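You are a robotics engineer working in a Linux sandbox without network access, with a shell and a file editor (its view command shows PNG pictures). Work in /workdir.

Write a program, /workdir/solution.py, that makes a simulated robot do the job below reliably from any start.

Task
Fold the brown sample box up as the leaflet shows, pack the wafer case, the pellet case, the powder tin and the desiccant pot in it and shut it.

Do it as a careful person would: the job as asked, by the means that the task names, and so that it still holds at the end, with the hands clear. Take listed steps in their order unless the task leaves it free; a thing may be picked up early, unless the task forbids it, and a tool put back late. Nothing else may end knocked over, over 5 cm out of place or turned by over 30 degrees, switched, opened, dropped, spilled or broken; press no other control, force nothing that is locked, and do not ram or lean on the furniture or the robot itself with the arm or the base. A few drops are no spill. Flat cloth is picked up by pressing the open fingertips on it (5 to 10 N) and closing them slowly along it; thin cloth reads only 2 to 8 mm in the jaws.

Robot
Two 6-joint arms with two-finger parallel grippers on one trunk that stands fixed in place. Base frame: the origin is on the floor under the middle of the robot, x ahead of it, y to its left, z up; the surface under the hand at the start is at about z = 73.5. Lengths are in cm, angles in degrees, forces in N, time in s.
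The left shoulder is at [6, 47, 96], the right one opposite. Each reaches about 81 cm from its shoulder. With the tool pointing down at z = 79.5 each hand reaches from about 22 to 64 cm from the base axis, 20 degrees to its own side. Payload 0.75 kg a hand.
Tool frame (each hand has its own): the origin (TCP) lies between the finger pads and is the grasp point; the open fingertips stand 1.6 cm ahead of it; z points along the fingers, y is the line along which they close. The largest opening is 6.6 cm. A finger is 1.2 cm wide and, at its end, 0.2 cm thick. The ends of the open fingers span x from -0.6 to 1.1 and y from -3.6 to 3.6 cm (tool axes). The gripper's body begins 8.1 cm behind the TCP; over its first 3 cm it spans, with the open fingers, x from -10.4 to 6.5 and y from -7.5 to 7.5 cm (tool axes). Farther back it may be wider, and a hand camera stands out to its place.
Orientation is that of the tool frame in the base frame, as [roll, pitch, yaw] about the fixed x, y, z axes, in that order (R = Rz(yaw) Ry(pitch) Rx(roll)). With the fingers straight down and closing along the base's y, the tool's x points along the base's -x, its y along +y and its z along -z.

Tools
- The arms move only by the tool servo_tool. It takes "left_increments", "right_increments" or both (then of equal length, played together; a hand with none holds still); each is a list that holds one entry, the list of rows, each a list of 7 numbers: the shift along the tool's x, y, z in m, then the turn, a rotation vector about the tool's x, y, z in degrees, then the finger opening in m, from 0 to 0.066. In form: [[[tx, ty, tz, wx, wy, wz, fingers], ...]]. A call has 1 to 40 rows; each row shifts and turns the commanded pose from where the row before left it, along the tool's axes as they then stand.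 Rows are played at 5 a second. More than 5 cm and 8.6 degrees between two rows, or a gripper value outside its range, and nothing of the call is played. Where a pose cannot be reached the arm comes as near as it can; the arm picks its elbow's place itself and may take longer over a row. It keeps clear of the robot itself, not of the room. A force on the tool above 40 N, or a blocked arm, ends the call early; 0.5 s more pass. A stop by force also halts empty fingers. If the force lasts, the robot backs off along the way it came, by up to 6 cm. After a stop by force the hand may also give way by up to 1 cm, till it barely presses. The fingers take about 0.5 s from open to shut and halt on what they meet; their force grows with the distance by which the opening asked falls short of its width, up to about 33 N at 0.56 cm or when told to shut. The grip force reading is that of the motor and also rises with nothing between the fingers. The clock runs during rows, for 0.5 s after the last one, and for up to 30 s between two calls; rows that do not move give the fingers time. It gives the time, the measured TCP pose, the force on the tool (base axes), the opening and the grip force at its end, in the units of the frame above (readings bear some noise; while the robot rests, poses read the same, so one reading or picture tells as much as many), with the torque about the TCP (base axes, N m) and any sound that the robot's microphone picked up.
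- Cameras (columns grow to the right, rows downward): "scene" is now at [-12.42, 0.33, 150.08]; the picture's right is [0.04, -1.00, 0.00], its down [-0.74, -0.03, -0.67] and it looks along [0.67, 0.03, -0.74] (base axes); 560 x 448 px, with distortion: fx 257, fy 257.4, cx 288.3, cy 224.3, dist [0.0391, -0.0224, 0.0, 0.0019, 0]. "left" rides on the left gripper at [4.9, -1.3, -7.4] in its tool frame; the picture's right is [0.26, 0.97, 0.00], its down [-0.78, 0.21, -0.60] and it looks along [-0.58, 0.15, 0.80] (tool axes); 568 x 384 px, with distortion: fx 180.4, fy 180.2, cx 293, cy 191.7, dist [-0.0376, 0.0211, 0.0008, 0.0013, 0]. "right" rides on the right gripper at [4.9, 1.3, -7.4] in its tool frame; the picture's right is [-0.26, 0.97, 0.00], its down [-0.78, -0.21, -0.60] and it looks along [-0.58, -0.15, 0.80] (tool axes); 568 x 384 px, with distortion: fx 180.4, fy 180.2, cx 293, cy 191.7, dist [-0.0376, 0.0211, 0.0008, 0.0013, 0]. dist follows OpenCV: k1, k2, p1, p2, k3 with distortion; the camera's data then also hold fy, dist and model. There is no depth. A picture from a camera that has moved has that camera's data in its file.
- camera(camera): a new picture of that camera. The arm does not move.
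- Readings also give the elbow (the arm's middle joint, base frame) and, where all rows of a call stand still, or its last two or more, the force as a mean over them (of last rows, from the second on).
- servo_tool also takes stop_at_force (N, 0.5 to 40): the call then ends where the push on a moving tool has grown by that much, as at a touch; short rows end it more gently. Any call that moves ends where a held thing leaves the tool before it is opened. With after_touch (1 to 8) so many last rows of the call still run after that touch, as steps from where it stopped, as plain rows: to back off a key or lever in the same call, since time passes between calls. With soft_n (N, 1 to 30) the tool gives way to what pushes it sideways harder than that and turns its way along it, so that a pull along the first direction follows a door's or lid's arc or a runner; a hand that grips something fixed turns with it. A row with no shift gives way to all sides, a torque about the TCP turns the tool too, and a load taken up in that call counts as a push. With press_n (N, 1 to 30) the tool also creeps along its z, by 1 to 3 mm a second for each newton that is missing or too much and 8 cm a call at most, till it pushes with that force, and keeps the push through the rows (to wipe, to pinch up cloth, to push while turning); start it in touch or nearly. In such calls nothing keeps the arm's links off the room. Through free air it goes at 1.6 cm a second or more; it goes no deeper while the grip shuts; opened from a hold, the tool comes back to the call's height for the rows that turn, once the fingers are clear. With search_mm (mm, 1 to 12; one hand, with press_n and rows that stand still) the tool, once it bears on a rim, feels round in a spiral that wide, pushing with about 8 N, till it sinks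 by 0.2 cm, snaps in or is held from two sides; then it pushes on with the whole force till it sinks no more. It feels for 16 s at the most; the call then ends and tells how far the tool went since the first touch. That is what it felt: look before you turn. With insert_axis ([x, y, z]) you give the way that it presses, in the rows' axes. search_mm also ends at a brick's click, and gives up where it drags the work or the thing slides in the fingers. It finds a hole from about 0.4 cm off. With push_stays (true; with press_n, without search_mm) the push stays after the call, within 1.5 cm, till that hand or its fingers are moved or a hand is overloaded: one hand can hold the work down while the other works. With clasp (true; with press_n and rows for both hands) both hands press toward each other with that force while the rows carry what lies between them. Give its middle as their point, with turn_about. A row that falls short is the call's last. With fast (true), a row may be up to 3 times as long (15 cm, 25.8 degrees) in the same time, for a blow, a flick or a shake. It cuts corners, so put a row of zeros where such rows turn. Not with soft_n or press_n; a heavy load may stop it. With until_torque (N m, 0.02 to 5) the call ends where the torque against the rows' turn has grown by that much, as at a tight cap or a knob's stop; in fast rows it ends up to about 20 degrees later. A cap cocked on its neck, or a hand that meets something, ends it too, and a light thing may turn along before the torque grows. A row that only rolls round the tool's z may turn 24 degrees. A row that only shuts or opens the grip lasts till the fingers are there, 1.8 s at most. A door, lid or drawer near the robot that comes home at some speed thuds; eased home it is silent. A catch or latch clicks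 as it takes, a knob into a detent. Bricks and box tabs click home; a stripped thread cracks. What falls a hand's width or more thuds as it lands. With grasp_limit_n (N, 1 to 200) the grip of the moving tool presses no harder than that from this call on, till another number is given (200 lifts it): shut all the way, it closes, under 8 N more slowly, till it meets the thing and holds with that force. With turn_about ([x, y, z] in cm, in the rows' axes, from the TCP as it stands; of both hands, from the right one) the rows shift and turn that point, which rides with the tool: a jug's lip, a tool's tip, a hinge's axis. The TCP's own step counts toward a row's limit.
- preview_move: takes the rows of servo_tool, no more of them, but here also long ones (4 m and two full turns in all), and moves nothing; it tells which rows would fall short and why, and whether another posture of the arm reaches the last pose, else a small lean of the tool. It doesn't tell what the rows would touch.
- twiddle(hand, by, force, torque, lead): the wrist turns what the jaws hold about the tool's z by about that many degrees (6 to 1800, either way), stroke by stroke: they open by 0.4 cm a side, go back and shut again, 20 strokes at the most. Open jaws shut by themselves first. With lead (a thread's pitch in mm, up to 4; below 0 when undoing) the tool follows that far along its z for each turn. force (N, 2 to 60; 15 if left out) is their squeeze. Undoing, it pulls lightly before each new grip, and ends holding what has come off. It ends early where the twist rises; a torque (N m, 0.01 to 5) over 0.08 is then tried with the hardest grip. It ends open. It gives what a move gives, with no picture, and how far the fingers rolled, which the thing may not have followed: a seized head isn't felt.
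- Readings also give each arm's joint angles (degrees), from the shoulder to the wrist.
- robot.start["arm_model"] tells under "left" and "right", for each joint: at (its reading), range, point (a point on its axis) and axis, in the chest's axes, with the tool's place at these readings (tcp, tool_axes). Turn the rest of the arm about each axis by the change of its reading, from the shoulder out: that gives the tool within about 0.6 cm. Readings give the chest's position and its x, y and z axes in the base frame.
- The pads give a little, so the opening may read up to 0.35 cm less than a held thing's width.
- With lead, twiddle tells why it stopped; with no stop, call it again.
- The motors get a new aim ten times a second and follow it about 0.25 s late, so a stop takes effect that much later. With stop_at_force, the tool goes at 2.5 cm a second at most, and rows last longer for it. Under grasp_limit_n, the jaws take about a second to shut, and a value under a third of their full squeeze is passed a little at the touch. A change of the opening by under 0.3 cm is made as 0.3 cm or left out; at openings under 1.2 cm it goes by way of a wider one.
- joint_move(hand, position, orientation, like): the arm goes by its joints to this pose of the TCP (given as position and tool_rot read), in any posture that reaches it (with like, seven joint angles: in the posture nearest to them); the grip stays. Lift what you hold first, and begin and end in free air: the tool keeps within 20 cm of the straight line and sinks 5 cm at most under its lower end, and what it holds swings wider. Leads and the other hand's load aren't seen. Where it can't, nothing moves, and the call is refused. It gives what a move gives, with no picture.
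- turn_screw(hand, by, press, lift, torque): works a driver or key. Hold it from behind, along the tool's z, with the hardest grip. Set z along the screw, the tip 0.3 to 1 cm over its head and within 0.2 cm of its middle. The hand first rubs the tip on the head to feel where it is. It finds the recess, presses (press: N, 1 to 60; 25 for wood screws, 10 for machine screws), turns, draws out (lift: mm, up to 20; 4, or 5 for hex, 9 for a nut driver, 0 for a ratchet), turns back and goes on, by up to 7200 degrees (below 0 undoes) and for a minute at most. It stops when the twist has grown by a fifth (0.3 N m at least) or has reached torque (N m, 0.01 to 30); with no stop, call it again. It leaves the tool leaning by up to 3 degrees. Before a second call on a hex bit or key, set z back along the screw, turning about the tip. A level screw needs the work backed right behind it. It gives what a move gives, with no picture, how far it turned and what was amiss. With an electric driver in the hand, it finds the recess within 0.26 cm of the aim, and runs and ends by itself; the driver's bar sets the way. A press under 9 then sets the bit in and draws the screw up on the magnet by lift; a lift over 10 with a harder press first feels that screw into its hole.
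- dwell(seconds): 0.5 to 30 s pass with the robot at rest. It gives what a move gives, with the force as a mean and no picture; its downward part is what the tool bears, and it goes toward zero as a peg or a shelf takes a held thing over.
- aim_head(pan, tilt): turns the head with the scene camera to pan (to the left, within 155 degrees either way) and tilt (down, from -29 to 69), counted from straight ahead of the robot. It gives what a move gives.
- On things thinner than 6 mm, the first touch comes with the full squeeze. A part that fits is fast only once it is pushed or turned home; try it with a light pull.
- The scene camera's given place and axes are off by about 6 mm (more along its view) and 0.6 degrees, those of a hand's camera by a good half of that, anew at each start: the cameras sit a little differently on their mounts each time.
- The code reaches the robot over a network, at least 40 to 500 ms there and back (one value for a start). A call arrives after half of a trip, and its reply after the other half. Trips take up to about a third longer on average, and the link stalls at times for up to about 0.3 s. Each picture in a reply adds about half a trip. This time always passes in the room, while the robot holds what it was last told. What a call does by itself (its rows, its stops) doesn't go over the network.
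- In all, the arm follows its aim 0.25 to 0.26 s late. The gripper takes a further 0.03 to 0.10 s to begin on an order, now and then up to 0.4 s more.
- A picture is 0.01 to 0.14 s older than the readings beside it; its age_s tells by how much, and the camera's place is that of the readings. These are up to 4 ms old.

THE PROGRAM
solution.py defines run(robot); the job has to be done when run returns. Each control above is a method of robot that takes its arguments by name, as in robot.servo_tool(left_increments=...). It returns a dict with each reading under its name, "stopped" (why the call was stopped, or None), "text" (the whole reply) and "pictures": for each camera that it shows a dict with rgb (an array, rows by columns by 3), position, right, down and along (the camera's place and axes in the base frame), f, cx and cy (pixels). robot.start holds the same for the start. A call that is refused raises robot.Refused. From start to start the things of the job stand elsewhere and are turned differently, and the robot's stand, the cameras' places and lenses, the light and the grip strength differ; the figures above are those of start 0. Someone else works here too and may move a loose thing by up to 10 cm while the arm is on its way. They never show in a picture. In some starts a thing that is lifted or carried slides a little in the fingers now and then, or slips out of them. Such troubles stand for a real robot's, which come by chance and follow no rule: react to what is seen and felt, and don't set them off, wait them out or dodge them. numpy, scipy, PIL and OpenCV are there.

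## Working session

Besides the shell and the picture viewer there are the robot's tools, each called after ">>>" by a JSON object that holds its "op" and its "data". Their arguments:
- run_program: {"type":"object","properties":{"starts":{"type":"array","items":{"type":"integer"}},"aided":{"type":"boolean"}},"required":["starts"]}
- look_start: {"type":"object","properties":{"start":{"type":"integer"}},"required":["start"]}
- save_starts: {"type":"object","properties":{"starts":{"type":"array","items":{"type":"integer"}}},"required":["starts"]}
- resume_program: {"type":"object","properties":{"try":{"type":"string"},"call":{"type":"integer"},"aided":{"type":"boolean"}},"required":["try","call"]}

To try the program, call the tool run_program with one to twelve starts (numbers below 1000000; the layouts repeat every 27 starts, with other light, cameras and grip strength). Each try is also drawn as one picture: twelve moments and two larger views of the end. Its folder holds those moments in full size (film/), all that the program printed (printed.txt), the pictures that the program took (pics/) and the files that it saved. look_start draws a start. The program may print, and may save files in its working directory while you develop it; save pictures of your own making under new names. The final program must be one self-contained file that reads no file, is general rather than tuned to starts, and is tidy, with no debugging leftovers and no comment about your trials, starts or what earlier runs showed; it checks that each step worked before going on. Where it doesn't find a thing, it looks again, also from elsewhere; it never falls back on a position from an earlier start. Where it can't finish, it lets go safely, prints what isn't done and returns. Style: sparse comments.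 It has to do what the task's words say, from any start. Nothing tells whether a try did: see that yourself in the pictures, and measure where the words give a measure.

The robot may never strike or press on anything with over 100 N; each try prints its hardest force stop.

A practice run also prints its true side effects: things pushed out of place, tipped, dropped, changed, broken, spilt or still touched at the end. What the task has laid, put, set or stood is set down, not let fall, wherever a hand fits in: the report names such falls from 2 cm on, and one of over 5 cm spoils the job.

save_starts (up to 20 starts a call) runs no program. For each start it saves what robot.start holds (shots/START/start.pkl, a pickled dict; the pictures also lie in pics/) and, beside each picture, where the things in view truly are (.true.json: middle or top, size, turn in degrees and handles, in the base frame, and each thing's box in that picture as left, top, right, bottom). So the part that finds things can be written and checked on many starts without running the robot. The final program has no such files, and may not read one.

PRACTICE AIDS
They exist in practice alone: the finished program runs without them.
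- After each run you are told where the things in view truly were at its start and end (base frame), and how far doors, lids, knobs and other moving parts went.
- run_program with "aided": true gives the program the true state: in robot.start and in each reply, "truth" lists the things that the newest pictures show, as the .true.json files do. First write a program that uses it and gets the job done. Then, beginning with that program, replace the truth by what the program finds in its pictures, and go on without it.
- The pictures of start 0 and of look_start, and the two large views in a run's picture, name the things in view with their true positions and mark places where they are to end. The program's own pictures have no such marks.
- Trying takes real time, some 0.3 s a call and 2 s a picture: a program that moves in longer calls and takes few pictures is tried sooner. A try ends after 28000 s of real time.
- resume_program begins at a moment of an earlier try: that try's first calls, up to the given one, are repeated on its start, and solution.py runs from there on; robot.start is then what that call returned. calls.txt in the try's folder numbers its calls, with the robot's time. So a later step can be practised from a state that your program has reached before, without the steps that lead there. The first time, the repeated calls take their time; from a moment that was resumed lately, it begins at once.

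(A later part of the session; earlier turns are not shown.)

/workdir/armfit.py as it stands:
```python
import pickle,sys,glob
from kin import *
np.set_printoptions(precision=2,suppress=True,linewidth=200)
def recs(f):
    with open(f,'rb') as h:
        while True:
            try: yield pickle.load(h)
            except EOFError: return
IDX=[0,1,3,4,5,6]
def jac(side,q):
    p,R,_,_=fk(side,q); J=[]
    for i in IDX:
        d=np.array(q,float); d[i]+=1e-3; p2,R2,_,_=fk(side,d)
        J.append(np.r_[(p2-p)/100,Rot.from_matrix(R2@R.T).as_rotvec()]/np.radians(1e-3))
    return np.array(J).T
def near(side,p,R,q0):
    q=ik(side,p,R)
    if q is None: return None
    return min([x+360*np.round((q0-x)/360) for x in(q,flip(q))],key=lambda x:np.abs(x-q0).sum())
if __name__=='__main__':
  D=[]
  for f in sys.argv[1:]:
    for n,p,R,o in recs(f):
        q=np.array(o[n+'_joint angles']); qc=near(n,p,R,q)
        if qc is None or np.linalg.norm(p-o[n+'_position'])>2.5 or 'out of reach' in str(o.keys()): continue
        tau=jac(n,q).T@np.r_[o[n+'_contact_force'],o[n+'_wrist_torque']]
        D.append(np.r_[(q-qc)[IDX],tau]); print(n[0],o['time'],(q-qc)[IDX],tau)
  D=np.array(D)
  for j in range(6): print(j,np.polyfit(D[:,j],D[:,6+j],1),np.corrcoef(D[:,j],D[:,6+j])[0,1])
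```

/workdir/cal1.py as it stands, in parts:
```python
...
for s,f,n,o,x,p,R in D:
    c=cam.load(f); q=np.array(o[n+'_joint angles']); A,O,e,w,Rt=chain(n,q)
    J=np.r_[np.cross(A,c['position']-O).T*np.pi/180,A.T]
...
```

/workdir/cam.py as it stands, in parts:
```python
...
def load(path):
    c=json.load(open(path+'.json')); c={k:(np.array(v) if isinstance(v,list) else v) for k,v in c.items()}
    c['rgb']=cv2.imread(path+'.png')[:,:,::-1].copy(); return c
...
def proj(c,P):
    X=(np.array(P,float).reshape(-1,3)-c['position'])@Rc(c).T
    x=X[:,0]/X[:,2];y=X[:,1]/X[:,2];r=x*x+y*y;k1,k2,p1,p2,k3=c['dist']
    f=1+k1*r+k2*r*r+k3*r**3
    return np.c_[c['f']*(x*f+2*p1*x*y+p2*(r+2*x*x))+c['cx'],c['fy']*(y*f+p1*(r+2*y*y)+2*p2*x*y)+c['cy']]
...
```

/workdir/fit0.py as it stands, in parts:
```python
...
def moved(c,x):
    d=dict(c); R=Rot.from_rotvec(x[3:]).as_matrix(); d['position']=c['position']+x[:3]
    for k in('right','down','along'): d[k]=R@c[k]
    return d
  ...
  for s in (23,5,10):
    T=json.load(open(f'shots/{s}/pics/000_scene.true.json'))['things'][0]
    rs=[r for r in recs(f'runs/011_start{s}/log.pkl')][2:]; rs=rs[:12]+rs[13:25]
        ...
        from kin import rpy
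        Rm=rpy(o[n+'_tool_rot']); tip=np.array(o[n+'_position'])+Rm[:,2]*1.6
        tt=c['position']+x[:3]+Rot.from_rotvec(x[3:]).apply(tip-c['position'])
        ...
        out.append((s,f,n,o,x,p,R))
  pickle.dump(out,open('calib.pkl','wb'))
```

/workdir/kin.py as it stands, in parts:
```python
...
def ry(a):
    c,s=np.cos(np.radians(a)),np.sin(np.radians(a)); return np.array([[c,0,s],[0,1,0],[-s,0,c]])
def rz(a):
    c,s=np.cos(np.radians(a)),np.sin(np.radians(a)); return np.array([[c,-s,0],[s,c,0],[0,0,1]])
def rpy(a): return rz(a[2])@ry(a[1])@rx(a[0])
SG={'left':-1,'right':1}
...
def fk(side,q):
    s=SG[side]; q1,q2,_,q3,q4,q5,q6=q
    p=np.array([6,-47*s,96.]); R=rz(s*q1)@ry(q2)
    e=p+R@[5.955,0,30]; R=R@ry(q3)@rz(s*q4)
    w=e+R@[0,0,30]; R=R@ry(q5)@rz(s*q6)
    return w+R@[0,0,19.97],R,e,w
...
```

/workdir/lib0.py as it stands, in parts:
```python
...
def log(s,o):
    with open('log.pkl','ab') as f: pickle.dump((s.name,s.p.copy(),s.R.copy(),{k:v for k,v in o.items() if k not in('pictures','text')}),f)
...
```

View /workdir/v/a.jpg

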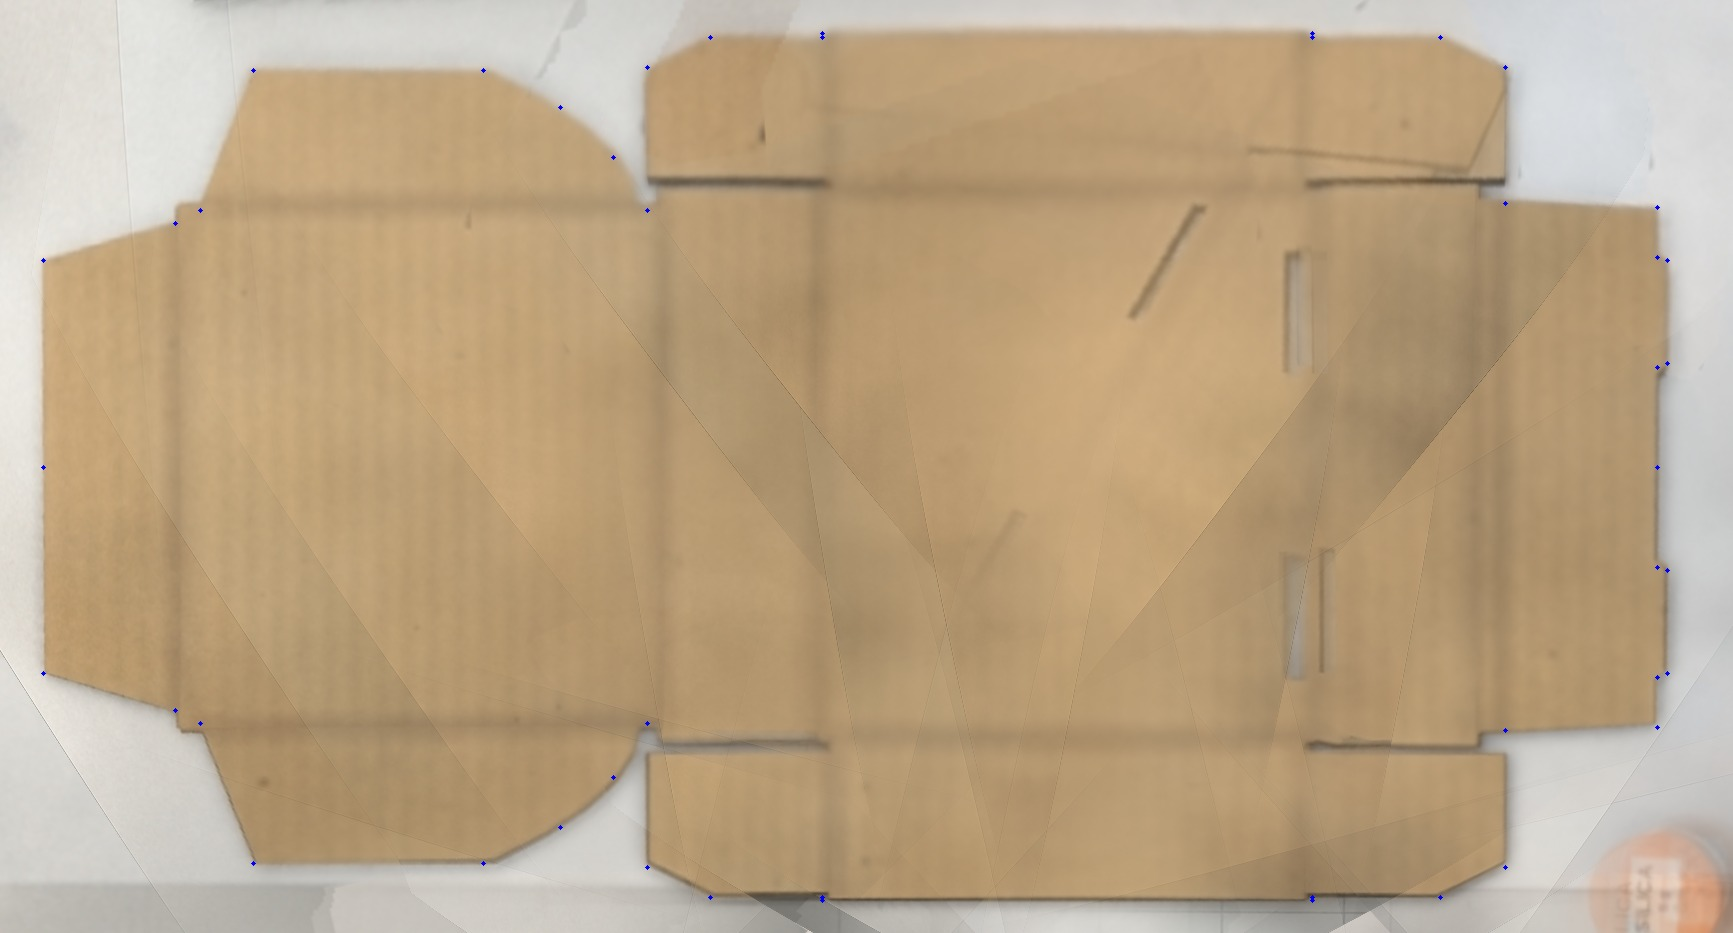

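```bash
cd /workdir && cat > ba.py <<'EOF'
import numpy as np, cv2, pickle, json, sys
from scipy.spatial.transform import Rotation as Rot
from scipy.ndimage import map_coordinates
from cam import *
from kin import *
from fit0 import moved
np.set_printoptions(precision=2,suppress=True,linewidth=220)
HALF=[(0,-17.7),(3.0,-17.7),(3.1,-18.0),(6.2,-18.0),(6.3,-17.7),(7.77,-17.7),(7.95,-12.42),(8.27,-12.42),(8.27,-7.24),(8.55,-7.24),(8.55,-13.15),(12.0,-13.15),(12.85,-11.3),(12.85,-7.24),(13,-7.24),(13,7.16),(12.85,7.16),(12.85,10.65),(12.0,12.56),(8.55,12.56),(8.55,7.16),(8.27,7.16),(8.27,12.35),(7.88,12.35),(7.88,12.86),(8.75,13.16),(9.86,14.0),(10.9,15.2),(11.9,17.24),(11.9,24.38),(7.88,25.9),(7.88,26.69),(7.3,26.69),(6.2,30.71),(0,30.71)]
SLOT=[(2.8,-7.24),(2.8,-6.62),(6.5,-6.62),(6.5,-7.24),(2.8,-7.24)]
SEG=[(np.array(a,float),np.array(b,float)) for poly in (HALF,SLOT) for a,b in zip(poly[:-1],poly[1:]) if np.hypot(a[0]-b[0],a[1]-b[1])>.8]
P=[];N=[];SI=[];FR=[]
for i,(a,b) in enumerate(SEG):
    L=np.linalg.norm(b-a);t=(b-a)/L
    for s in np.linspace(.3,L-.3,max(1,int(L/.4))):
        for m in (1,-1): P.append((a+t*s)*[m,1]);N.append([t[1]*m,-t[0]]);SI.append(i);FR.append(s/L)
P,N,SI,FR=map(np.array,(P,N,SI,FR))
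def chain(side,q):
    s=SG[side]; p=np.array([6,-47*s,96.]); A=[];O=[]
    A.append(np.array([0,0,s]));O.append(p); R=rz(s*q[0])
    A.append(R[:,1]);O.append(p); R=R@ry(q[1]); e=p+R@[5.955,0,30]
    A.append(R[:,1]);O.append(e); R=R@ry(q[3]); w=e+R@[0,0,30]
    A.append(R[:,2]*s);O.append(w); R=R@rz(s*q[4])
    A.append(R[:,1]);O.append(w); R=R@ry(q[5])
    A.append(R[:,2]*s);O.append(w); R=R@rz(s*q[6])
    return np.array(A,float),np.array(O),e,w,R
def sk(v): return np.array([[0,-v[2],v[1]],[v[2],0,-v[0]],[-v[1],v[0],0]])
D=pickle.load(open('calib.pkl','rb'))
keys=sorted({(d[0],d[2]) for d in D}); S=sorted({d[0] for d in D})
NA=18; iB=len(keys)*NA; iF=iB+3*len(S); iG=iF+12; iT=iG+2*len(SEG); iP=iT+1; NP=iP+6*len(D)
pri=np.zeros(NP); V=[]
for j,(s,f,n,o,x,p,R) in enumerate(D):
    c=load(f); q=np.array(o[n+'_joint angles']); A,O,e,w,Rt=chain(n,q); k=keys.index((s,n))*NA
    J=np.r_[np.cross(A,c['position']-O).T*np.pi/180,A.T]; sh=O[0]
    ms=[(0.8,(sh+e)/2,1),(0.75,(e+w)/2,2),(0.9,w+Rt@[-1.5,0,8],5)]
    tau=np.array([sum(np.cross(Q-O[i],[0,0,-9.81*m])@A[i]/100 for m,Q,kk in ms if i<=kk) for i in range(6)])
    M=np.zeros((6,NP)); M[:,k:k+6]=J; M[:3,k+6:k+9]=Rt; M[3:,k+9:k+12]=Rt
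    M[:3,k+12:k+15]=np.eye(3); M[3:,k+15:k+18]=np.eye(3); M[:3,k+15:k+18]=-sk(c['position']-sh)*np.pi/180
    pri[k:k+NA]=1/np.r_[[3]*6,[.25]*3,[.3]*3,[float(sys.argv[1])]*6]
    M[:,iF:iF+6]=J*tau; M[:,iF+6:iF+12]=J*np.tanh(tau/.02); M[:,iP+6*j:iP+6*j+6]=J; pri[iP+6*j:iP+6*j+6]=1/float(sys.argv[2])
    T=json.load(open(f'shots/{s}/pics/000_scene.true.json'))['things'][0]
    f32=cv2.GaussianBlur(c['rgb'].astype(np.float32),(0,0),.7)
    V.append(dict(c=c,M=M,T=T,b=iB+3*S.index(s),B=f32[...,0]-f32[...,2],Y=f32.mean(2),x0=x,s=s,n=n,p=p,Rt=Rt,tip=np.array(o[n+'_position'])+Rt[:,2]*1.6,tau=tau))
pri[iB:iF]=np.tile([1/.04,1/.04,1/.3],len(S)); pri[iF:iF+6]=1;pri[iF+6:iG]=2; pri[iG:iT]=1/.15; pri[iT]=1/.05
X=np.zeros(NP)
for it,rad in enumerate((10,8,6,4,3,2.5,2,2)):
    H=np.diag(pri**2); g=-pri**2*X; tot=[]
    for v in V:
        x=v['M']@X; xr=np.r_[x[:3],np.radians(x[3:])]
        if it==0: xr=v['x0']
        c=moved(v['c'],xr); b=X[v['b']:v['b']+3]; Q=rz(v['T']['yaw']+b[2]); o=np.r_[v['T']['centre'][:2]+b[:2],73.5]
        off=X[iG+2*SI]*(1-FR)+X[iG+2*SI+1]*FR
        W=np.c_[P+N*off[:,None],np.full(len(P),.25+X[iT])]@Q.T+o; NW=np.c_[N,0*FR]@Q.T; TW=np.cross([0,0,1],NW)
        p=proj(c,W); t=proj(c,W+TW*.05)-p; n=np.c_[t[:,1],-t[:,0]]; n/=np.linalg.norm(n,axis=1)[:,None]; dn=((proj(c,W+NW*.05)-p)*n).sum(1)/.05; n*=np.sign(dn)[:,None]; dn=abs(dn)
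        d=W-c['position']; ok=(d@c['along']/np.linalg.norm(d,axis=1)>.45)&(p[:,0]>4)&(p[:,0]<563)&(p[:,1]>4)&(p[:,1]<379)&(dn>2)
        s=np.arange(-rad-4,rad+4.1,.25); G=p[:,None]+n[:,None]*s[None,:,None]; G[~ok]=0
        B=map_coordinates(v['B'],[G[...,1],G[...,0]],order=1,mode='nearest'); Y=map_coordinates(v['Y'],[G[...,1],G[...,0]],order=1,mode='nearest')
        e=(B[:,12:-20]-B[:,20:-12]); e=e*(B[:,4:-28]>30); k=e.argmax(1); ok&=(e.max(1)>14)&(k>0)&(k<e.shape[1]-1)
        far=map_coordinates(v['Y'],(p+n*(rad+7)).T[::-1].clip(0,999),order=1,mode='nearest'); ok&=far>65
        r=s[16:-16][k]
        Jt=np.stack([((proj(c,W-np.eye(3)[i]*.01)-p)*n).sum(1)/.01 for i in range(3)],1)
        Jr=np.cross(d,Jt)*np.pi/180
        A=np.c_[Jt,Jr]@v['M']; A[:,v['b']:v['b']+2]=-Jt[:,:2]; A[:,v['b']+2]=-np.cross(W-o,Jt)[:,2]*np.pi/180
        I=np.arange(len(P)); A[I,iG+2*SI]=dn*(1-FR); A[I,iG+2*SI+1]=dn*FR; A[:,iT]=-Jt[:,2]
        if it==0: r=r+np.c_[Jt,Jr]@(np.r_[xr[:3],np.degrees(xr[3:])]-x); w=ok*.02
        else: w=ok/(1+(r/max(.6,rad/4))**2)/1.5**2
        if it==0 and v['s']==5 and v['n']=='right' and v['p'][0]==50: w=w*0
        A=A[ok];r=r[ok];w=w[ok]; H+=A.T@(A*w[:,None]); g+=A.T@(r*w); tot.append((len(r),np.median(abs(r)))); v['xr']=xr
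    X+=np.linalg.solve(H,g); print(it,np.mean(tot,0),np.max(tot,0))
for i,k in enumerate(keys): print(k,X[i*NA:(i+1)*NA])
print('box',X[iB:iF],'flex',X[iF:iG],'t',.25+X[iT])
E=X[iP:].reshape(-1,6); print('perpic',E.std(0))
if len(sys.argv)>3:
  for i,(a,b) in enumerate(SEG):
    t=(b-a)/np.linalg.norm(b-a); n=np.array([t[1],-t[0]]); print(a+n*X[iG+2*i],b+n*X[iG+2*i+1])
  for v,e,t in list(zip(V,E,tot))[:24]: print(v['n'][0],v['p'],e,v['tau'],np.array(t))
pickle.dump([d[:4]+(v['xr'],)+d[5:] for d,v in zip(D,V)],open('calib2.pkl','wb')); pickle.dump((keys,X[:iG]),open('ba.pkl','wb'))
EOF
time python3 ba.py .5 .3 v
```

```text
0 [177.43   6.31] [333.    16.49]
1 [178.58   0.41] [342.    5.5]
2 [179.94   0.24] [346.     0.75]
3 [181.12   0.23] [346.     0.25]
4 [181.85   0.22] [347.     0.25]
5 [182.28   0.22] [347.     0.25]
6 [182.49   0.22] [347.     0.25]
7 [182.43   0.22] [347.     0.25]
(5, 'left') [ 0.09  0.3   0.08 -0.93 -1.25  3.26  0.09  0.27  0.04 -0.21 -0.17 -0.07 -0.49 -0.17 -0.02  0.2  -0.3  -0.  ]
(5, 'right') [ 1.04  0.82 -0.81 -3.27  1.94  0.34 -0.19  0.43  0.06 -0.11 -0.06 -0.05  0.38  0.02 -0.19 -0.07 -0.05  0.03]
(10, 'left') [ 0.14  0.17 -0.07  0.34 -2.54 -1.28  0.18 -0.19 -0.05 -0.26  0.06  0.03 -0.55  0.19  0.03  0.02 -0.03 -0.  ]
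(10, 'right') [ 0.38  0.14  0.35 -1.41 -1.68 -0.59  0.18  0.2  -0.15  0.18 -0.   -0.02 -0.59  0.1  -0.19 -0.24 -0.42  0.01]
(23, 'left') [ 0.96 -0.03 -0.16 -1.15 -2.01 -0.39 -0.07  0.12  0.22 -0.01  0.19 -0.01 -0.46  0.38 -0.14  0.12  0.14 -0.03]
(23, 'right') [-0.67  0.27 -0.68  0.81  5.48 -1.01  0.12  0.15  0.09 -0.4  -0.24 -0.03  1.19 -0.13 -0.11  0.33  0.73 -0.02]
box [ 0.    0.   -0.3   0.01 -0.    0.04 -0.   -0.   -0.41] flex [ 0.   -0.01 -0.03  0.03 -0.4  -0.    0.    0.05 -0.04 -0.    0.03 -0.02] t 0.2561308602058834
perpic [0.05 0.05 0.04 0.05 0.05 0.06]
[  0.   -17.79] [  3.   -17.83]
[  3.1  -18.11] [  6.2 -18.1]
[  6.3 -17.8] [  7.77 -17.8 ]
[  7.59 -17.69] [  7.91 -12.42]
[  8.27 -12.42] [ 8.21 -7.24]
[ 8.5  -7.24] [  8.52 -13.15]
[  8.55 -13.37] [ 12.   -13.37]
[ 11.9 -13.1] [ 12.81 -11.28]
[ 12.76 -11.3 ] [12.77 -7.24]
[12.95 -7.24] [12.95  7.16]
[12.77  7.16] [12.76 10.65]
[12.82 10.64] [11.9  12.51]
[12.   12.78] [ 8.55 12.8 ]
[ 8.51 12.56] [8.5  7.16]
[8.13 7.16] [ 8.12 12.35]
[ 7.83 13.01] [ 8.71 13.29]
[ 8.67 13.26] [ 9.76 14.14]
[ 9.72 14.13] [10.66 15.41]
[10.63 15.33] [11.68 17.35]
[11.69 17.24] [11.71 24.38]
[11.91 24.4 ] [ 7.91 25.99]
[ 7.25 26.68] [ 6.05 30.67]
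[ 6.2  30.68] [ 0.   30.68]
[ 2.8  -6.83] [ 6.5  -6.83]
[ 6.5  -7.29] [ 2.8 -7.3]
l [40. 22. 85.] [-0.01 -0.02  0.04  0.02  0.03  0.03] [ 0.    7.47  3.22 -0.05 -0.1   0.  ] [171.     0.25]
l [45. 12. 81.] [ 0.04 -0.03  0.07  0.06  0.05  0.07] [0.   8.58 3.55 0.02 0.13 0.  ] [140.     0.25]
l [38.  6. 87.] [-0.06 -0.04  0.02 -0.11 -0.07 -0.13] [ 0.    8.83  3.63 -0.23 -0.03  0.04] [249.     0.25]
l [36.  4. 80.] [ 0.    0.07 -0.03  0.03  0.03  0.01] [0.   7.6  3.19 0.02 0.4  0.01] [130.     0.25]
l [42.  2. 80.] [ 0.04  0.03 -0.05  0.04 -0.03 -0.01] [ 0.    8.23  3.43 -0.2   0.28 -0.02] [116.   0.]
l [36.  0. 83.] [ 0.03  0.05 -0.09  0.01 -0.08  0.  ] [ 0.    8.24  3.43 -0.35  0.06 -0.01] [144.     0.25]
l [48. 14. 85.] [ 0.   -0.    0.06  0.03  0.03 -0.02] [ 0.    9.29  3.63  0.06 -0.09  0.01] [240.     0.25]
l [50.  8. 81.] [ 0.06 -0.07  0.07 -0.    0.06 -0.01] [ 0.    8.28  3.44 -0.09  0.45 -0.02] [118.   0.]
l [36. 10. 81.] [-0.05  0.05  0.06  0.01 -0.11 -0.14] [ 0.    7.43  3.    0.35 -0.13  0.01] [182.     0.25]
l [34. 16. 89.] [-0.08 -0.   -0.04 -0.07 -0.02  0.03] [ 0.    7.19  3.29  0.11 -0.13 -0.03] [190.   0.]
l [44. 18. 79.] [ 0.04  0.01 -0.06 -0.04  0.04  0.13] [ 0.    7.82  3.2  -0.06  0.11  0.  ] [179.   0.]
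l [40. 22. 85.] [-0.01 -0.03 -0.04  0.01  0.03  0.04] [ 0.    7.58  3.18 -0.05 -0.11 -0.  ] [180.     0.25]
r [ 40. -22.  85.] [ 0.05 -0.1   0.04  0.09  0.05  0.09] [ 0.    7.46  3.22 -0.06 -0.1   0.  ] [150.     0.25]
r [ 45. -12.  81.] [ 0.02 -0.08  0.    0.01  0.08  0.01] [0.   8.56 3.54 0.02 0.12 0.  ] [174.     0.25]
r [38. -6. 87.] [ 0.02  0.01 -0.07 -0.23 -0.02  0.14] [ 0.    8.83  3.62 -0.24 -0.04  0.04] [267.     0.25]
r [36. -4. 80.] [ 0.01  0.21 -0.1   0.14  0.03 -0.11] [0.   7.6  3.21 0.02 0.4  0.01] [181.     0.25]
r [42. -2. 80.] [-0.05  0.03 -0.04 -0.05 -0.1  -0.13] [ 0.    8.21  3.42 -0.2   0.28 -0.02] [144.     0.25]
r [36. -0. 83.] [-0.14  0.04 -0.03 -0.01 -0.09 -0.05] [ 0.    8.24  3.44 -0.36  0.05 -0.01] [177.     0.25]
r [ 48. -14.  85.] [ 0.08 -0.05  0.01  0.07  0.02 -0.05] [ 0.    9.26  3.62  0.06 -0.1   0.01] [246.     0.25]
r [50. -8. 81.] [ 0.08 -0.07  0.02  0.03  0.01 -0.08] [ 0.    8.27  3.44 -0.09  0.45 -0.02] [176.     0.25]
r [ 36. -10.  81.] [-0.12  0.11  0.13 -0.05  0.04 -0.1 ] [ 0.    7.43  2.98  0.34 -0.13  0.01] [145.     0.25]
r [ 34. -16.  89.] [-0.08  0.03  0.06  0.01  0.04  0.07] [ 0.    7.18  3.29  0.1  -0.13 -0.03] [123.     0.25]
r [ 44. -18.  79.] [ 0.05 -0.07 -0.04  0.03  0.03  0.13] [ 0.    7.83  3.2  -0.06  0.11  0.  ] [217.     0.25]
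r [ 40. -22.  85.] [ 0.06 -0.04 -0.01 -0.02 -0.05  0.08] [ 0.    7.56  3.18 -0.06 -0.11  0.  ] [149.     0.25]
real	0m6.364s
user	0m10.380s
sys	0m0.391s
```

```bash
cd /workdir
cat > fr1.py <<'EOF'
import numpy as np,glob,pickle
from armfit import *
for run in ('011_start23','011_start5'):
  last={}
  st=pickle.load(open('shots/%s/start.pkl'%run.split('start')[1],'rb'))
  for n,p,R,o in recs(f'runs/{run}/log.pkl'):
    q=np.array(o[n+'_joint angles']); qc=near(n,p,R,q)
    if n in last:
        p0,R0=last[n]; f=.1
        qb=near(n,p+(p0-p)*f,R@Rot.from_rotvec(Rot.from_matrix(R.T@R0).as_rotvec()*f).as_matrix(),q)
        tau=jac(n,q).T@np.r_[o[n+'_contact_force'],o[n+'_wrist_torque']]
        pf,Rf,_,_=fk(n,q)
        print(n[0],'dq',(qc-qb)[IDX].round(1),'err',(q-qc)[IDX],'tau',tau,'fk',np.abs(pf-o[n+'_position']).max().round(2))
    last[n]=(p,R)
EOF
python3 fr1.py
```

```text
l dq [ 1.5  5.7 -6.3  1.4  2.2  1.3] err [-0.08 -0.65  0.53 -0.07 -0.1  -0.37] tau [ 0.1   0.71  2.17 -0.28  1.18 -0.03] fk 0.05
l dq [ 0.8  1.2 -1.4 -1.  -1.5 -1.7] err [-0.11 -0.39  0.01  0.3   0.58 -0.11] tau [-0.18  0.62  2.57  0.01  1.92  0.04] fk 0.03
l dq [ 0.1  0.3 -0.9  2.5  1.6  1.4] err [-0.06 -0.43  0.13 -0.77 -0.09 -0.09] tau [ 0.88  0.64  2.75 -0.3   2.24  0.01] fk 0.03
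l dq [ 1.2 -0.2  3.2 -4.9 -6.6  2.5] err [-0.3   1.26 -0.41  0.63  0.56 -0.55] tau [ 0.44  1.04 -2.01  0.16 -1.25  0.06] fk 0.05
l dq [-0.8  1.  -1.8  2.1  1.5 -7.2] err [ 0.   -0.46  0.25 -1.09  0.06  0.94] tau [ 0.16 -0.52  1.61 -0.22  0.92 -0.08] fk 0.04
l dq [ 0.3  0.1 -0.8  0.2  2.1 -1.5] err [ 0.02  0.48  0.29 -0.95 -0.25  0.56] tau [-0.16  0.89  1.01 -0.41  0.23 -0.1 ] fk 0.04
l dq [-0.6  3.5 -6.2 -4.   5.9  0.5] err [-0.08  0.05 -0.49  0.45  0.07 -0.34] tau [-0.16  0.98  2.62  0.29  2.36  0.02] fk 0.04
l dq [ 0.2 -0.   3.2  5.1 -8.2 -1.2] err [-0.05  1.54 -0.74 -0.17  0.92 -0.34] tau [-0.26  1.54 -1.43 -0.08 -0.95 -0.09] fk 0.06
l dq [ 1.1  0.4 -1.3  3.4  4.4  7.1] err [-0.31 -0.22  0.27 -0.21 -0.15 -0.55] tau [-0.64  0.44  2.03  0.17  1.11 -0.07] fk 0.02
l dq [-1.3  0.  -1.3  2.1  3.8 -3.3] err [-0.05  0.98  0.34 -0.25 -0.41 -0.23] tau [ 0.18  1.52  0.54 -0.01 -0.45  0.  ] fk 0.04
l dq [ -1.4   1.6  -0.7   1.4  -1.9 -11. ] err [-0.05 -0.38  0.24  0.1   0.34 -0.35] tau [ 0.14  0.42  2.19 -0.02  1.49 -0.03] fk 0.04
l dq [-0.9 -0.8  0.6  1.6  1.4  5.8] err [ 0.02  1.25 -0.47 -0.07 -0.2  -0.27] tau [-0.28  0.16 -2.54  0.   -2.11 -0.  ] fk 0.04
l dq [-4.5 -4.1  0.8 -0.3  1.3 -4.4] err [-0.2   0.58 -0.28  0.8  -0.09 -0.3 ] tau [-0.08  0.13 -1.47 -0.   -1.21  0.02] fk 0.03
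r dq [ 1.5  5.7 -6.3  1.4  2.2  1.3] err [-0.08 -0.75  0.73  0.43 -0.3  -0.57] tau [ 0.09  0.32  2.24 -0.24  1.43  0.02] fk 0.04
r dq [ 0.8  1.2 -1.4 -1.  -1.5 -1.7] err [ 0.09 -0.39  0.41  0.5   0.48 -0.01] tau [0.32 0.47 2.34 0.15 1.78 0.02] fk 0.02
r dq [ 0.1  0.3 -0.9  2.5  1.6  1.4] err [-0.26 -0.33  0.33 -0.07  0.01 -0.29] tau [ 0.99  0.69  2.57 -0.25  2.02  0.01] fk 0.03
r dq [ 1.2 -0.2  3.2 -4.9 -6.6  2.5] err [-0.1   1.06 -0.51  0.33  0.76  0.05] tau [-0.09  0.57 -2.11  0.03 -1.2   0.04] fk 0.04
r dq [-0.8  1.  -1.8  2.1  1.5 -7.2] err [ 0.1  -0.56  0.55  0.11  0.06  0.04] tau [ 0.86  0.04  1.88 -0.13  1.03 -0.06] fk 0.03
r dq [ 0.3  0.1 -0.8  0.2  2.1 -1.5] err [-0.08  0.28  0.29 -0.25 -0.25  0.16] tau [ 0.6   0.56  1.35 -0.26  0.69 -0.09] fk 0.02
r dq [-0.6  3.5 -6.2 -4.   5.9  0.5] err [ 0.12 -0.45  0.71  0.75 -0.43  0.06] tau [-0.84  1.52  2.84  0.09  2.24 -0.  ] fk 0.05
r dq [ 0.2 -0.   3.2  5.1 -8.2 -1.2] err [ 0.15  1.34 -0.54 -0.27  0.62  0.06] tau [-0.57  0.66 -1.96 -0.08 -1.14 -0.06] fk 0.04
r dq [ 1.1  0.4 -1.3  3.4  4.4  7.1] err [-0.21  0.08  0.37  0.19 -0.35 -0.65] tau [-0.1   0.61  1.4   0.21  0.57 -0.04] fk 0.06
r dq [-1.3  0.  -1.3  2.1  3.8 -3.3] err [ 0.05  0.88  0.34  0.05 -0.11 -0.03] tau [-0.04  1.46  0.46 -0.14 -0.56 -0.02] fk 0.05
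r dq [ -1.4   1.6  -0.7   1.4  -1.9 -11. ] err [ 0.15 -0.28  0.14  0.6   0.34 -0.25] tau [ 0.04  0.92  2.38 -0.05  1.41 -0.03] fk 0.03
r dq [-0.9 -0.8  0.6  1.6  1.4  5.8] err [ 0.12  1.05 -0.17  0.43 -0.3  -0.67] tau [-0.25  0.08 -2.59  0.04 -2.13 -0.01] fk 0.03
r dq [-4.5 -4.1  0.8 -0.3  1.3 -4.4] err [-0.6   0.98 -0.18  1.2  -0.09 -0.8 ] tau [-0.09  0.11 -1.74  0.02 -1.38  0.01] fk 0.03
l dq [ 1.5  5.7 -6.3  1.4  2.2  1.3] err [ 0.02 -0.15 -0.37 -0.17  0.3   0.13] tau [ 0.32  0.96  2.41 -0.29  1.15 -0.05] fk 0.02
l dq [ 0.8  1.2 -1.4 -1.  -1.5 -1.7] err [-0.21  0.01 -0.49  0.4   1.18 -0.11] tau [-0.28  0.71  2.45 -0.07  1.81  0.01] fk 0.06
l dq [ 0.1  0.3 -0.9  2.5  1.6  1.4] err [-0.06 -0.03 -0.17 -0.77  0.31 -0.09] tau [ 0.67  0.75  2.66 -0.36  2.05  0.01] fk 0.05
l dq [ 1.2 -0.2  3.2 -4.9 -6.6  2.5] err [-0.1   1.26 -0.31 -0.27  0.56 -0.05] tau [-0.03  0.74 -2.21  0.02 -1.28  0.03] fk 0.03
l dq [-0.8  1.  -1.8  2.1  1.5 -7.2] err [-0.1  -0.46  0.65 -0.49 -0.14  0.34] tau [ 0.85 -0.03  2.06 -0.11  1.13 -0.02] fk 0.04
l dq [ 0.3  0.1 -0.8  0.2  2.1 -1.5] err [-0.18  0.48  0.79 -0.45 -0.25  0.26] tau [ 0.58  0.86  1.24 -0.25  0.49 -0.07] fk 0.04
l dq [-0.6  3.5 -6.2 -4.   5.9  0.5] err [ 0.02  0.45 -1.29  0.15  0.87 -0.34] tau [-0.41  1.1   2.81  0.27  2.5  -0.03] fk 0.06
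l dq [ 0.2 -0.   3.2  5.1 -8.2 -1.2] err [-0.15  1.74 -0.74 -0.77  0.72  0.36] tau [-0.02  1.65 -1.5  -0.02 -0.95 -0.06] fk 0.03
l dq [ 1.1  0.4 -1.3  3.4  4.4  7.1] err [-0.01 -0.02  0.27 -0.51  0.05 -0.05] tau [-0.65  0.21  1.61  0.05  0.92 -0.05] fk 0.04
l dq [-1.3  0.  -1.3  2.1  3.8 -3.3] err [ 0.15  1.48  0.14 -0.35 -0.31  0.27] tau [-0.06  1.07  0.18 -0.15 -0.56  0.01] fk 0.02
l dq [ -1.4   1.6  -0.7   1.4  -1.9 -11. ] err [ 0.25 -0.18 -0.06 -0.2   0.84  0.15] tau [-0.18 -0.09  1.42 -0.12  1.16 -0.02] fk 0.03
l dq [-0.9 -0.8  0.6  1.6  1.4  5.8] err [-0.08  1.75 -1.07  0.03  0.3  -0.57] tau [-0.21  0.16 -2.42  0.05 -2.07  0.01] fk 0.06
l dq [-4.5 -4.1  0.8 -0.3  1.3 -4.4] err [ 0.4   0.58 -0.58  0.6   0.11  0.3 ] tau [ 0.14  0.   -1.54  0.21 -1.24  0.03] fk 0.02
r dq [ 1.5  5.7 -6.3  1.4  2.2  1.3] err [ 0.22 -0.65  1.03  0.43 -0.8  -0.47] tau [ 0.08  0.45  2.37 -0.31  1.43 -0.03] fk 0.03
r dq [ 0.8  1.2 -1.4 -1.  -1.5 -1.7] err [-0.01 -0.29  0.01  0.7   0.58 -0.21] tau [0.24 1.53 3.08 0.13 1.95 0.04] fk 0.02
r dq [ 0.1  0.3 -0.9  2.5  1.6  1.4] err [ 0.04 -0.33 -0.17 -0.27  0.11 -0.29] tau [ 0.73  0.64  2.48 -0.29  1.96  0.01] fk 0.05
r dq [ 1.2 -0.2  3.2 -4.9 -6.6  2.5] err [-0.2   0.96 -0.21  1.03  0.46 -0.95] tau [-0.53  0.84 -2.3  -0.05 -1.34  0.02] fk 0.02
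r dq [-0.8  1.  -1.8  2.1  1.5 -7.2] err [ 0.1  -0.86  0.85  0.31 -0.14 -0.56] tau [ 0.82  0.29  2.14 -0.17  1.13 -0.06] fk 0.06
r dq [ 0.3  0.1 -0.8  0.2  2.1 -1.5] err [ 0.02 -0.12  0.69  0.05 -0.25  0.06] tau [ 0.87  1.35  2.04 -0.22  0.9   0.03] fk 0.07
r dq [-0.6  3.5 -6.2 -4.   5.9  0.5] err [ 0.02 -1.35  2.11  0.85 -1.13 -0.14] tau [-0.65  1.43  3.04  0.11  2.45  0.01] fk 0.03
r dq [ 0.2 -0.   3.2  5.1 -8.2 -1.2] err [ 0.15  1.34 -0.64  0.83  0.72 -0.94] tau [-0.07  1.16 -2.1   0.01 -1.24 -0.04] fk 0.03
r dq [ 1.1  0.4 -1.3  3.4  4.4  7.1] err [ 0.09 -0.42  0.37 -0.21 -0.35 -0.25] tau [-0.54  0.62  1.98  0.19  0.99 -0.06] fk 0.05
r dq [-1.3  0.  -1.3  2.1  3.8 -3.3] err [ 0.15  0.98  0.44  0.05 -0.51  0.07] tau [ 0.09  1.41  0.43 -0.02 -0.49  0.03] fk 0.02
r dq [ -1.4   1.6  -0.7   1.4  -1.9 -11. ] err [-0.15 -0.58  0.64  0.5  -0.06 -0.65] tau [-0.34  0.59  2.42 -0.18  1.58 -0.02] fk 0.03
r dq [-0.9 -0.8  0.6  1.6  1.4  5.8] err [ 0.02  1.45 -0.87  0.43 -0.1  -0.77] tau [-0.22 -0.12 -3.06  0.11 -2.38 -0.08] fk 0.05
r dq [-4.5 -4.1  0.8 -0.3  1.3 -4.4] err [-0.6   0.78 -0.08  1.2  -0.29 -0.8 ] tau [-0.29  0.05 -1.85 -0.11 -1.42 -0.  ] fk 0.03
```

```bash
cd /workdir && cat > fr2.py <<'EOF'
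import numpy as np,glob,pickle
from armfit import *
from scipy.optimize import least_squares
data=[]
for s in (23,5,10):
  st=pickle.load(open('shots/%s/start.pkl'%s,'rb'))
  for a in ('left','right'):
    rs=[r for r in recs(f'runs/011_start{s}/log.pkl') if r[0]==a]; p0=np.array(st[a+'_position']);R0=rpy(st[a+'_tool_rot']); L=[]; pp,RR=p0,R0
    dirs=np.zeros(6)
    for n,p,R,o in rs:
        q=np.array(o[n+'_joint angles']); prev=None
        for f in np.linspace(0,1,30):
            qq=near(n,pp+(p-pp)*f,RR@Rot.from_rotvec(Rot.from_matrix(RR.T@R).as_rotvec()*f).as_matrix(),q)[IDX]
            if prev is not None: dirs=np.clip(dirs+(qq-prev)/np.array([.2,.8,.5,.5,.5,.5]),-1,1)
            prev=qq
        L.append((p,R,q,dirs.copy())); pp,RR=p,R
    data.append((s,a,p0,R0,L,st[a+'_tool_rot']))
def res(x):
    out=[]
    for i,(s,a,p0,R0,L,_) in enumerate(data):
        g=x[12+6*i:18+6*i]; G=Rot.from_rotvec(g[3:],degrees=True).as_matrix()
        for p,R,q,d in L:
            qc=near(a,p0+g[:3]+G@(p-p0),G@R,q); out.append((q-qc)[IDX]-x[:6]+x[6:12]*d)
    return np.r_[np.concatenate(out),x[12:]*.05]
r=least_squares(res,np.zeros(48)); x=r.x
print(x[:6],x[6:12],r.fun[:-36].reshape(-1,6).std(0))
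for i,d in enumerate(data): print(d[0],d[1],x[12+6*i:18+6*i],'toDOWN',Rot.from_matrix(rpy([180,0,180])@d[3].T).as_rotvec(degrees=True),d[5])
print(r.fun[:-36].reshape(-1,6)[:14])
EOF
python3 fr2.py
```

```text
[-0.08  0.61  0.2   0.09  0.2  -0.22] [0.04 0.74 0.5  0.34 0.35 0.15] [0.12 0.29 0.32 0.22 0.25 0.26]
23 left [ 0.01 -0.02  0.33 -0.42 -0.44  0.07] toDOWN [-0.5 -0.6  0.1] [179.5, -0.6, 179.9]
23 right [-0.02  0.06  0.46  0.71 -0.31 -0.18] toDOWN [ 0.8 -0.4 -0.2] [-179.2, -0.4, -179.8]
5 left [ 0.04 -0.16  0.21 -0.14 -0.37 -0.05] toDOWN [-0.4 -0.6  0.2] [179.6, -0.6, 179.8]
5 right [-0.11  0.07  0.46  0.71 -0.2   0.09] toDOWN [ 0.8 -0.6 -0.2] [-179.2, -0.6, -179.8]
10 left [ 0.01 -0.06  0.45 -0.63 -0.35  0.1 ] toDOWN [-0.8 -0.5  0.2] [179.2, -0.5, 179.8]
10 right [ 0.05  0.11  0.45  0.58 -0.28 -0.05] toDOWN [ 0.8 -0.6 -0.1] [-179.2, -0.6, -179.9]
[[-0.03 -0.69  0.23 -0.19 -0.36  0.02]
 [ 0.03 -0.23  0.2   0.04 -0.01 -0.02]
 [ 0.02 -0.01 -0.17 -0.15 -0.13 -0.09]
 [ 0.07 -0.12  0.07 -0.53 -0.11  0.15]
 [-0.15  0.19  0.32  0.51 -0.09 -0.44]
 [ 0.06 -0.05  0.01 -0.62  0.14  0.75]
 [ 0.15  0.1   0.06 -0.56 -0.16  0.45]
 [-0.02  0.21 -0.22  0.02 -0.16  0.07]
 [ 0.02  0.52 -0.    0.18  0.27 -0.46]
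 [-0.15 -0.16  0.    0.22 -0.15 -0.24]
 [-0.01 -0.06  0.02  0.03 -0.31 -0.24]
 [-0.02  0.04 -0.05  0.27 -0.31 -0.31]
 [ 0.05  0.19  0.21  0.04 -0.11  0.08]
 [-0.03 -0.49  0.03 -0.02  0.25 -0.08]]
```

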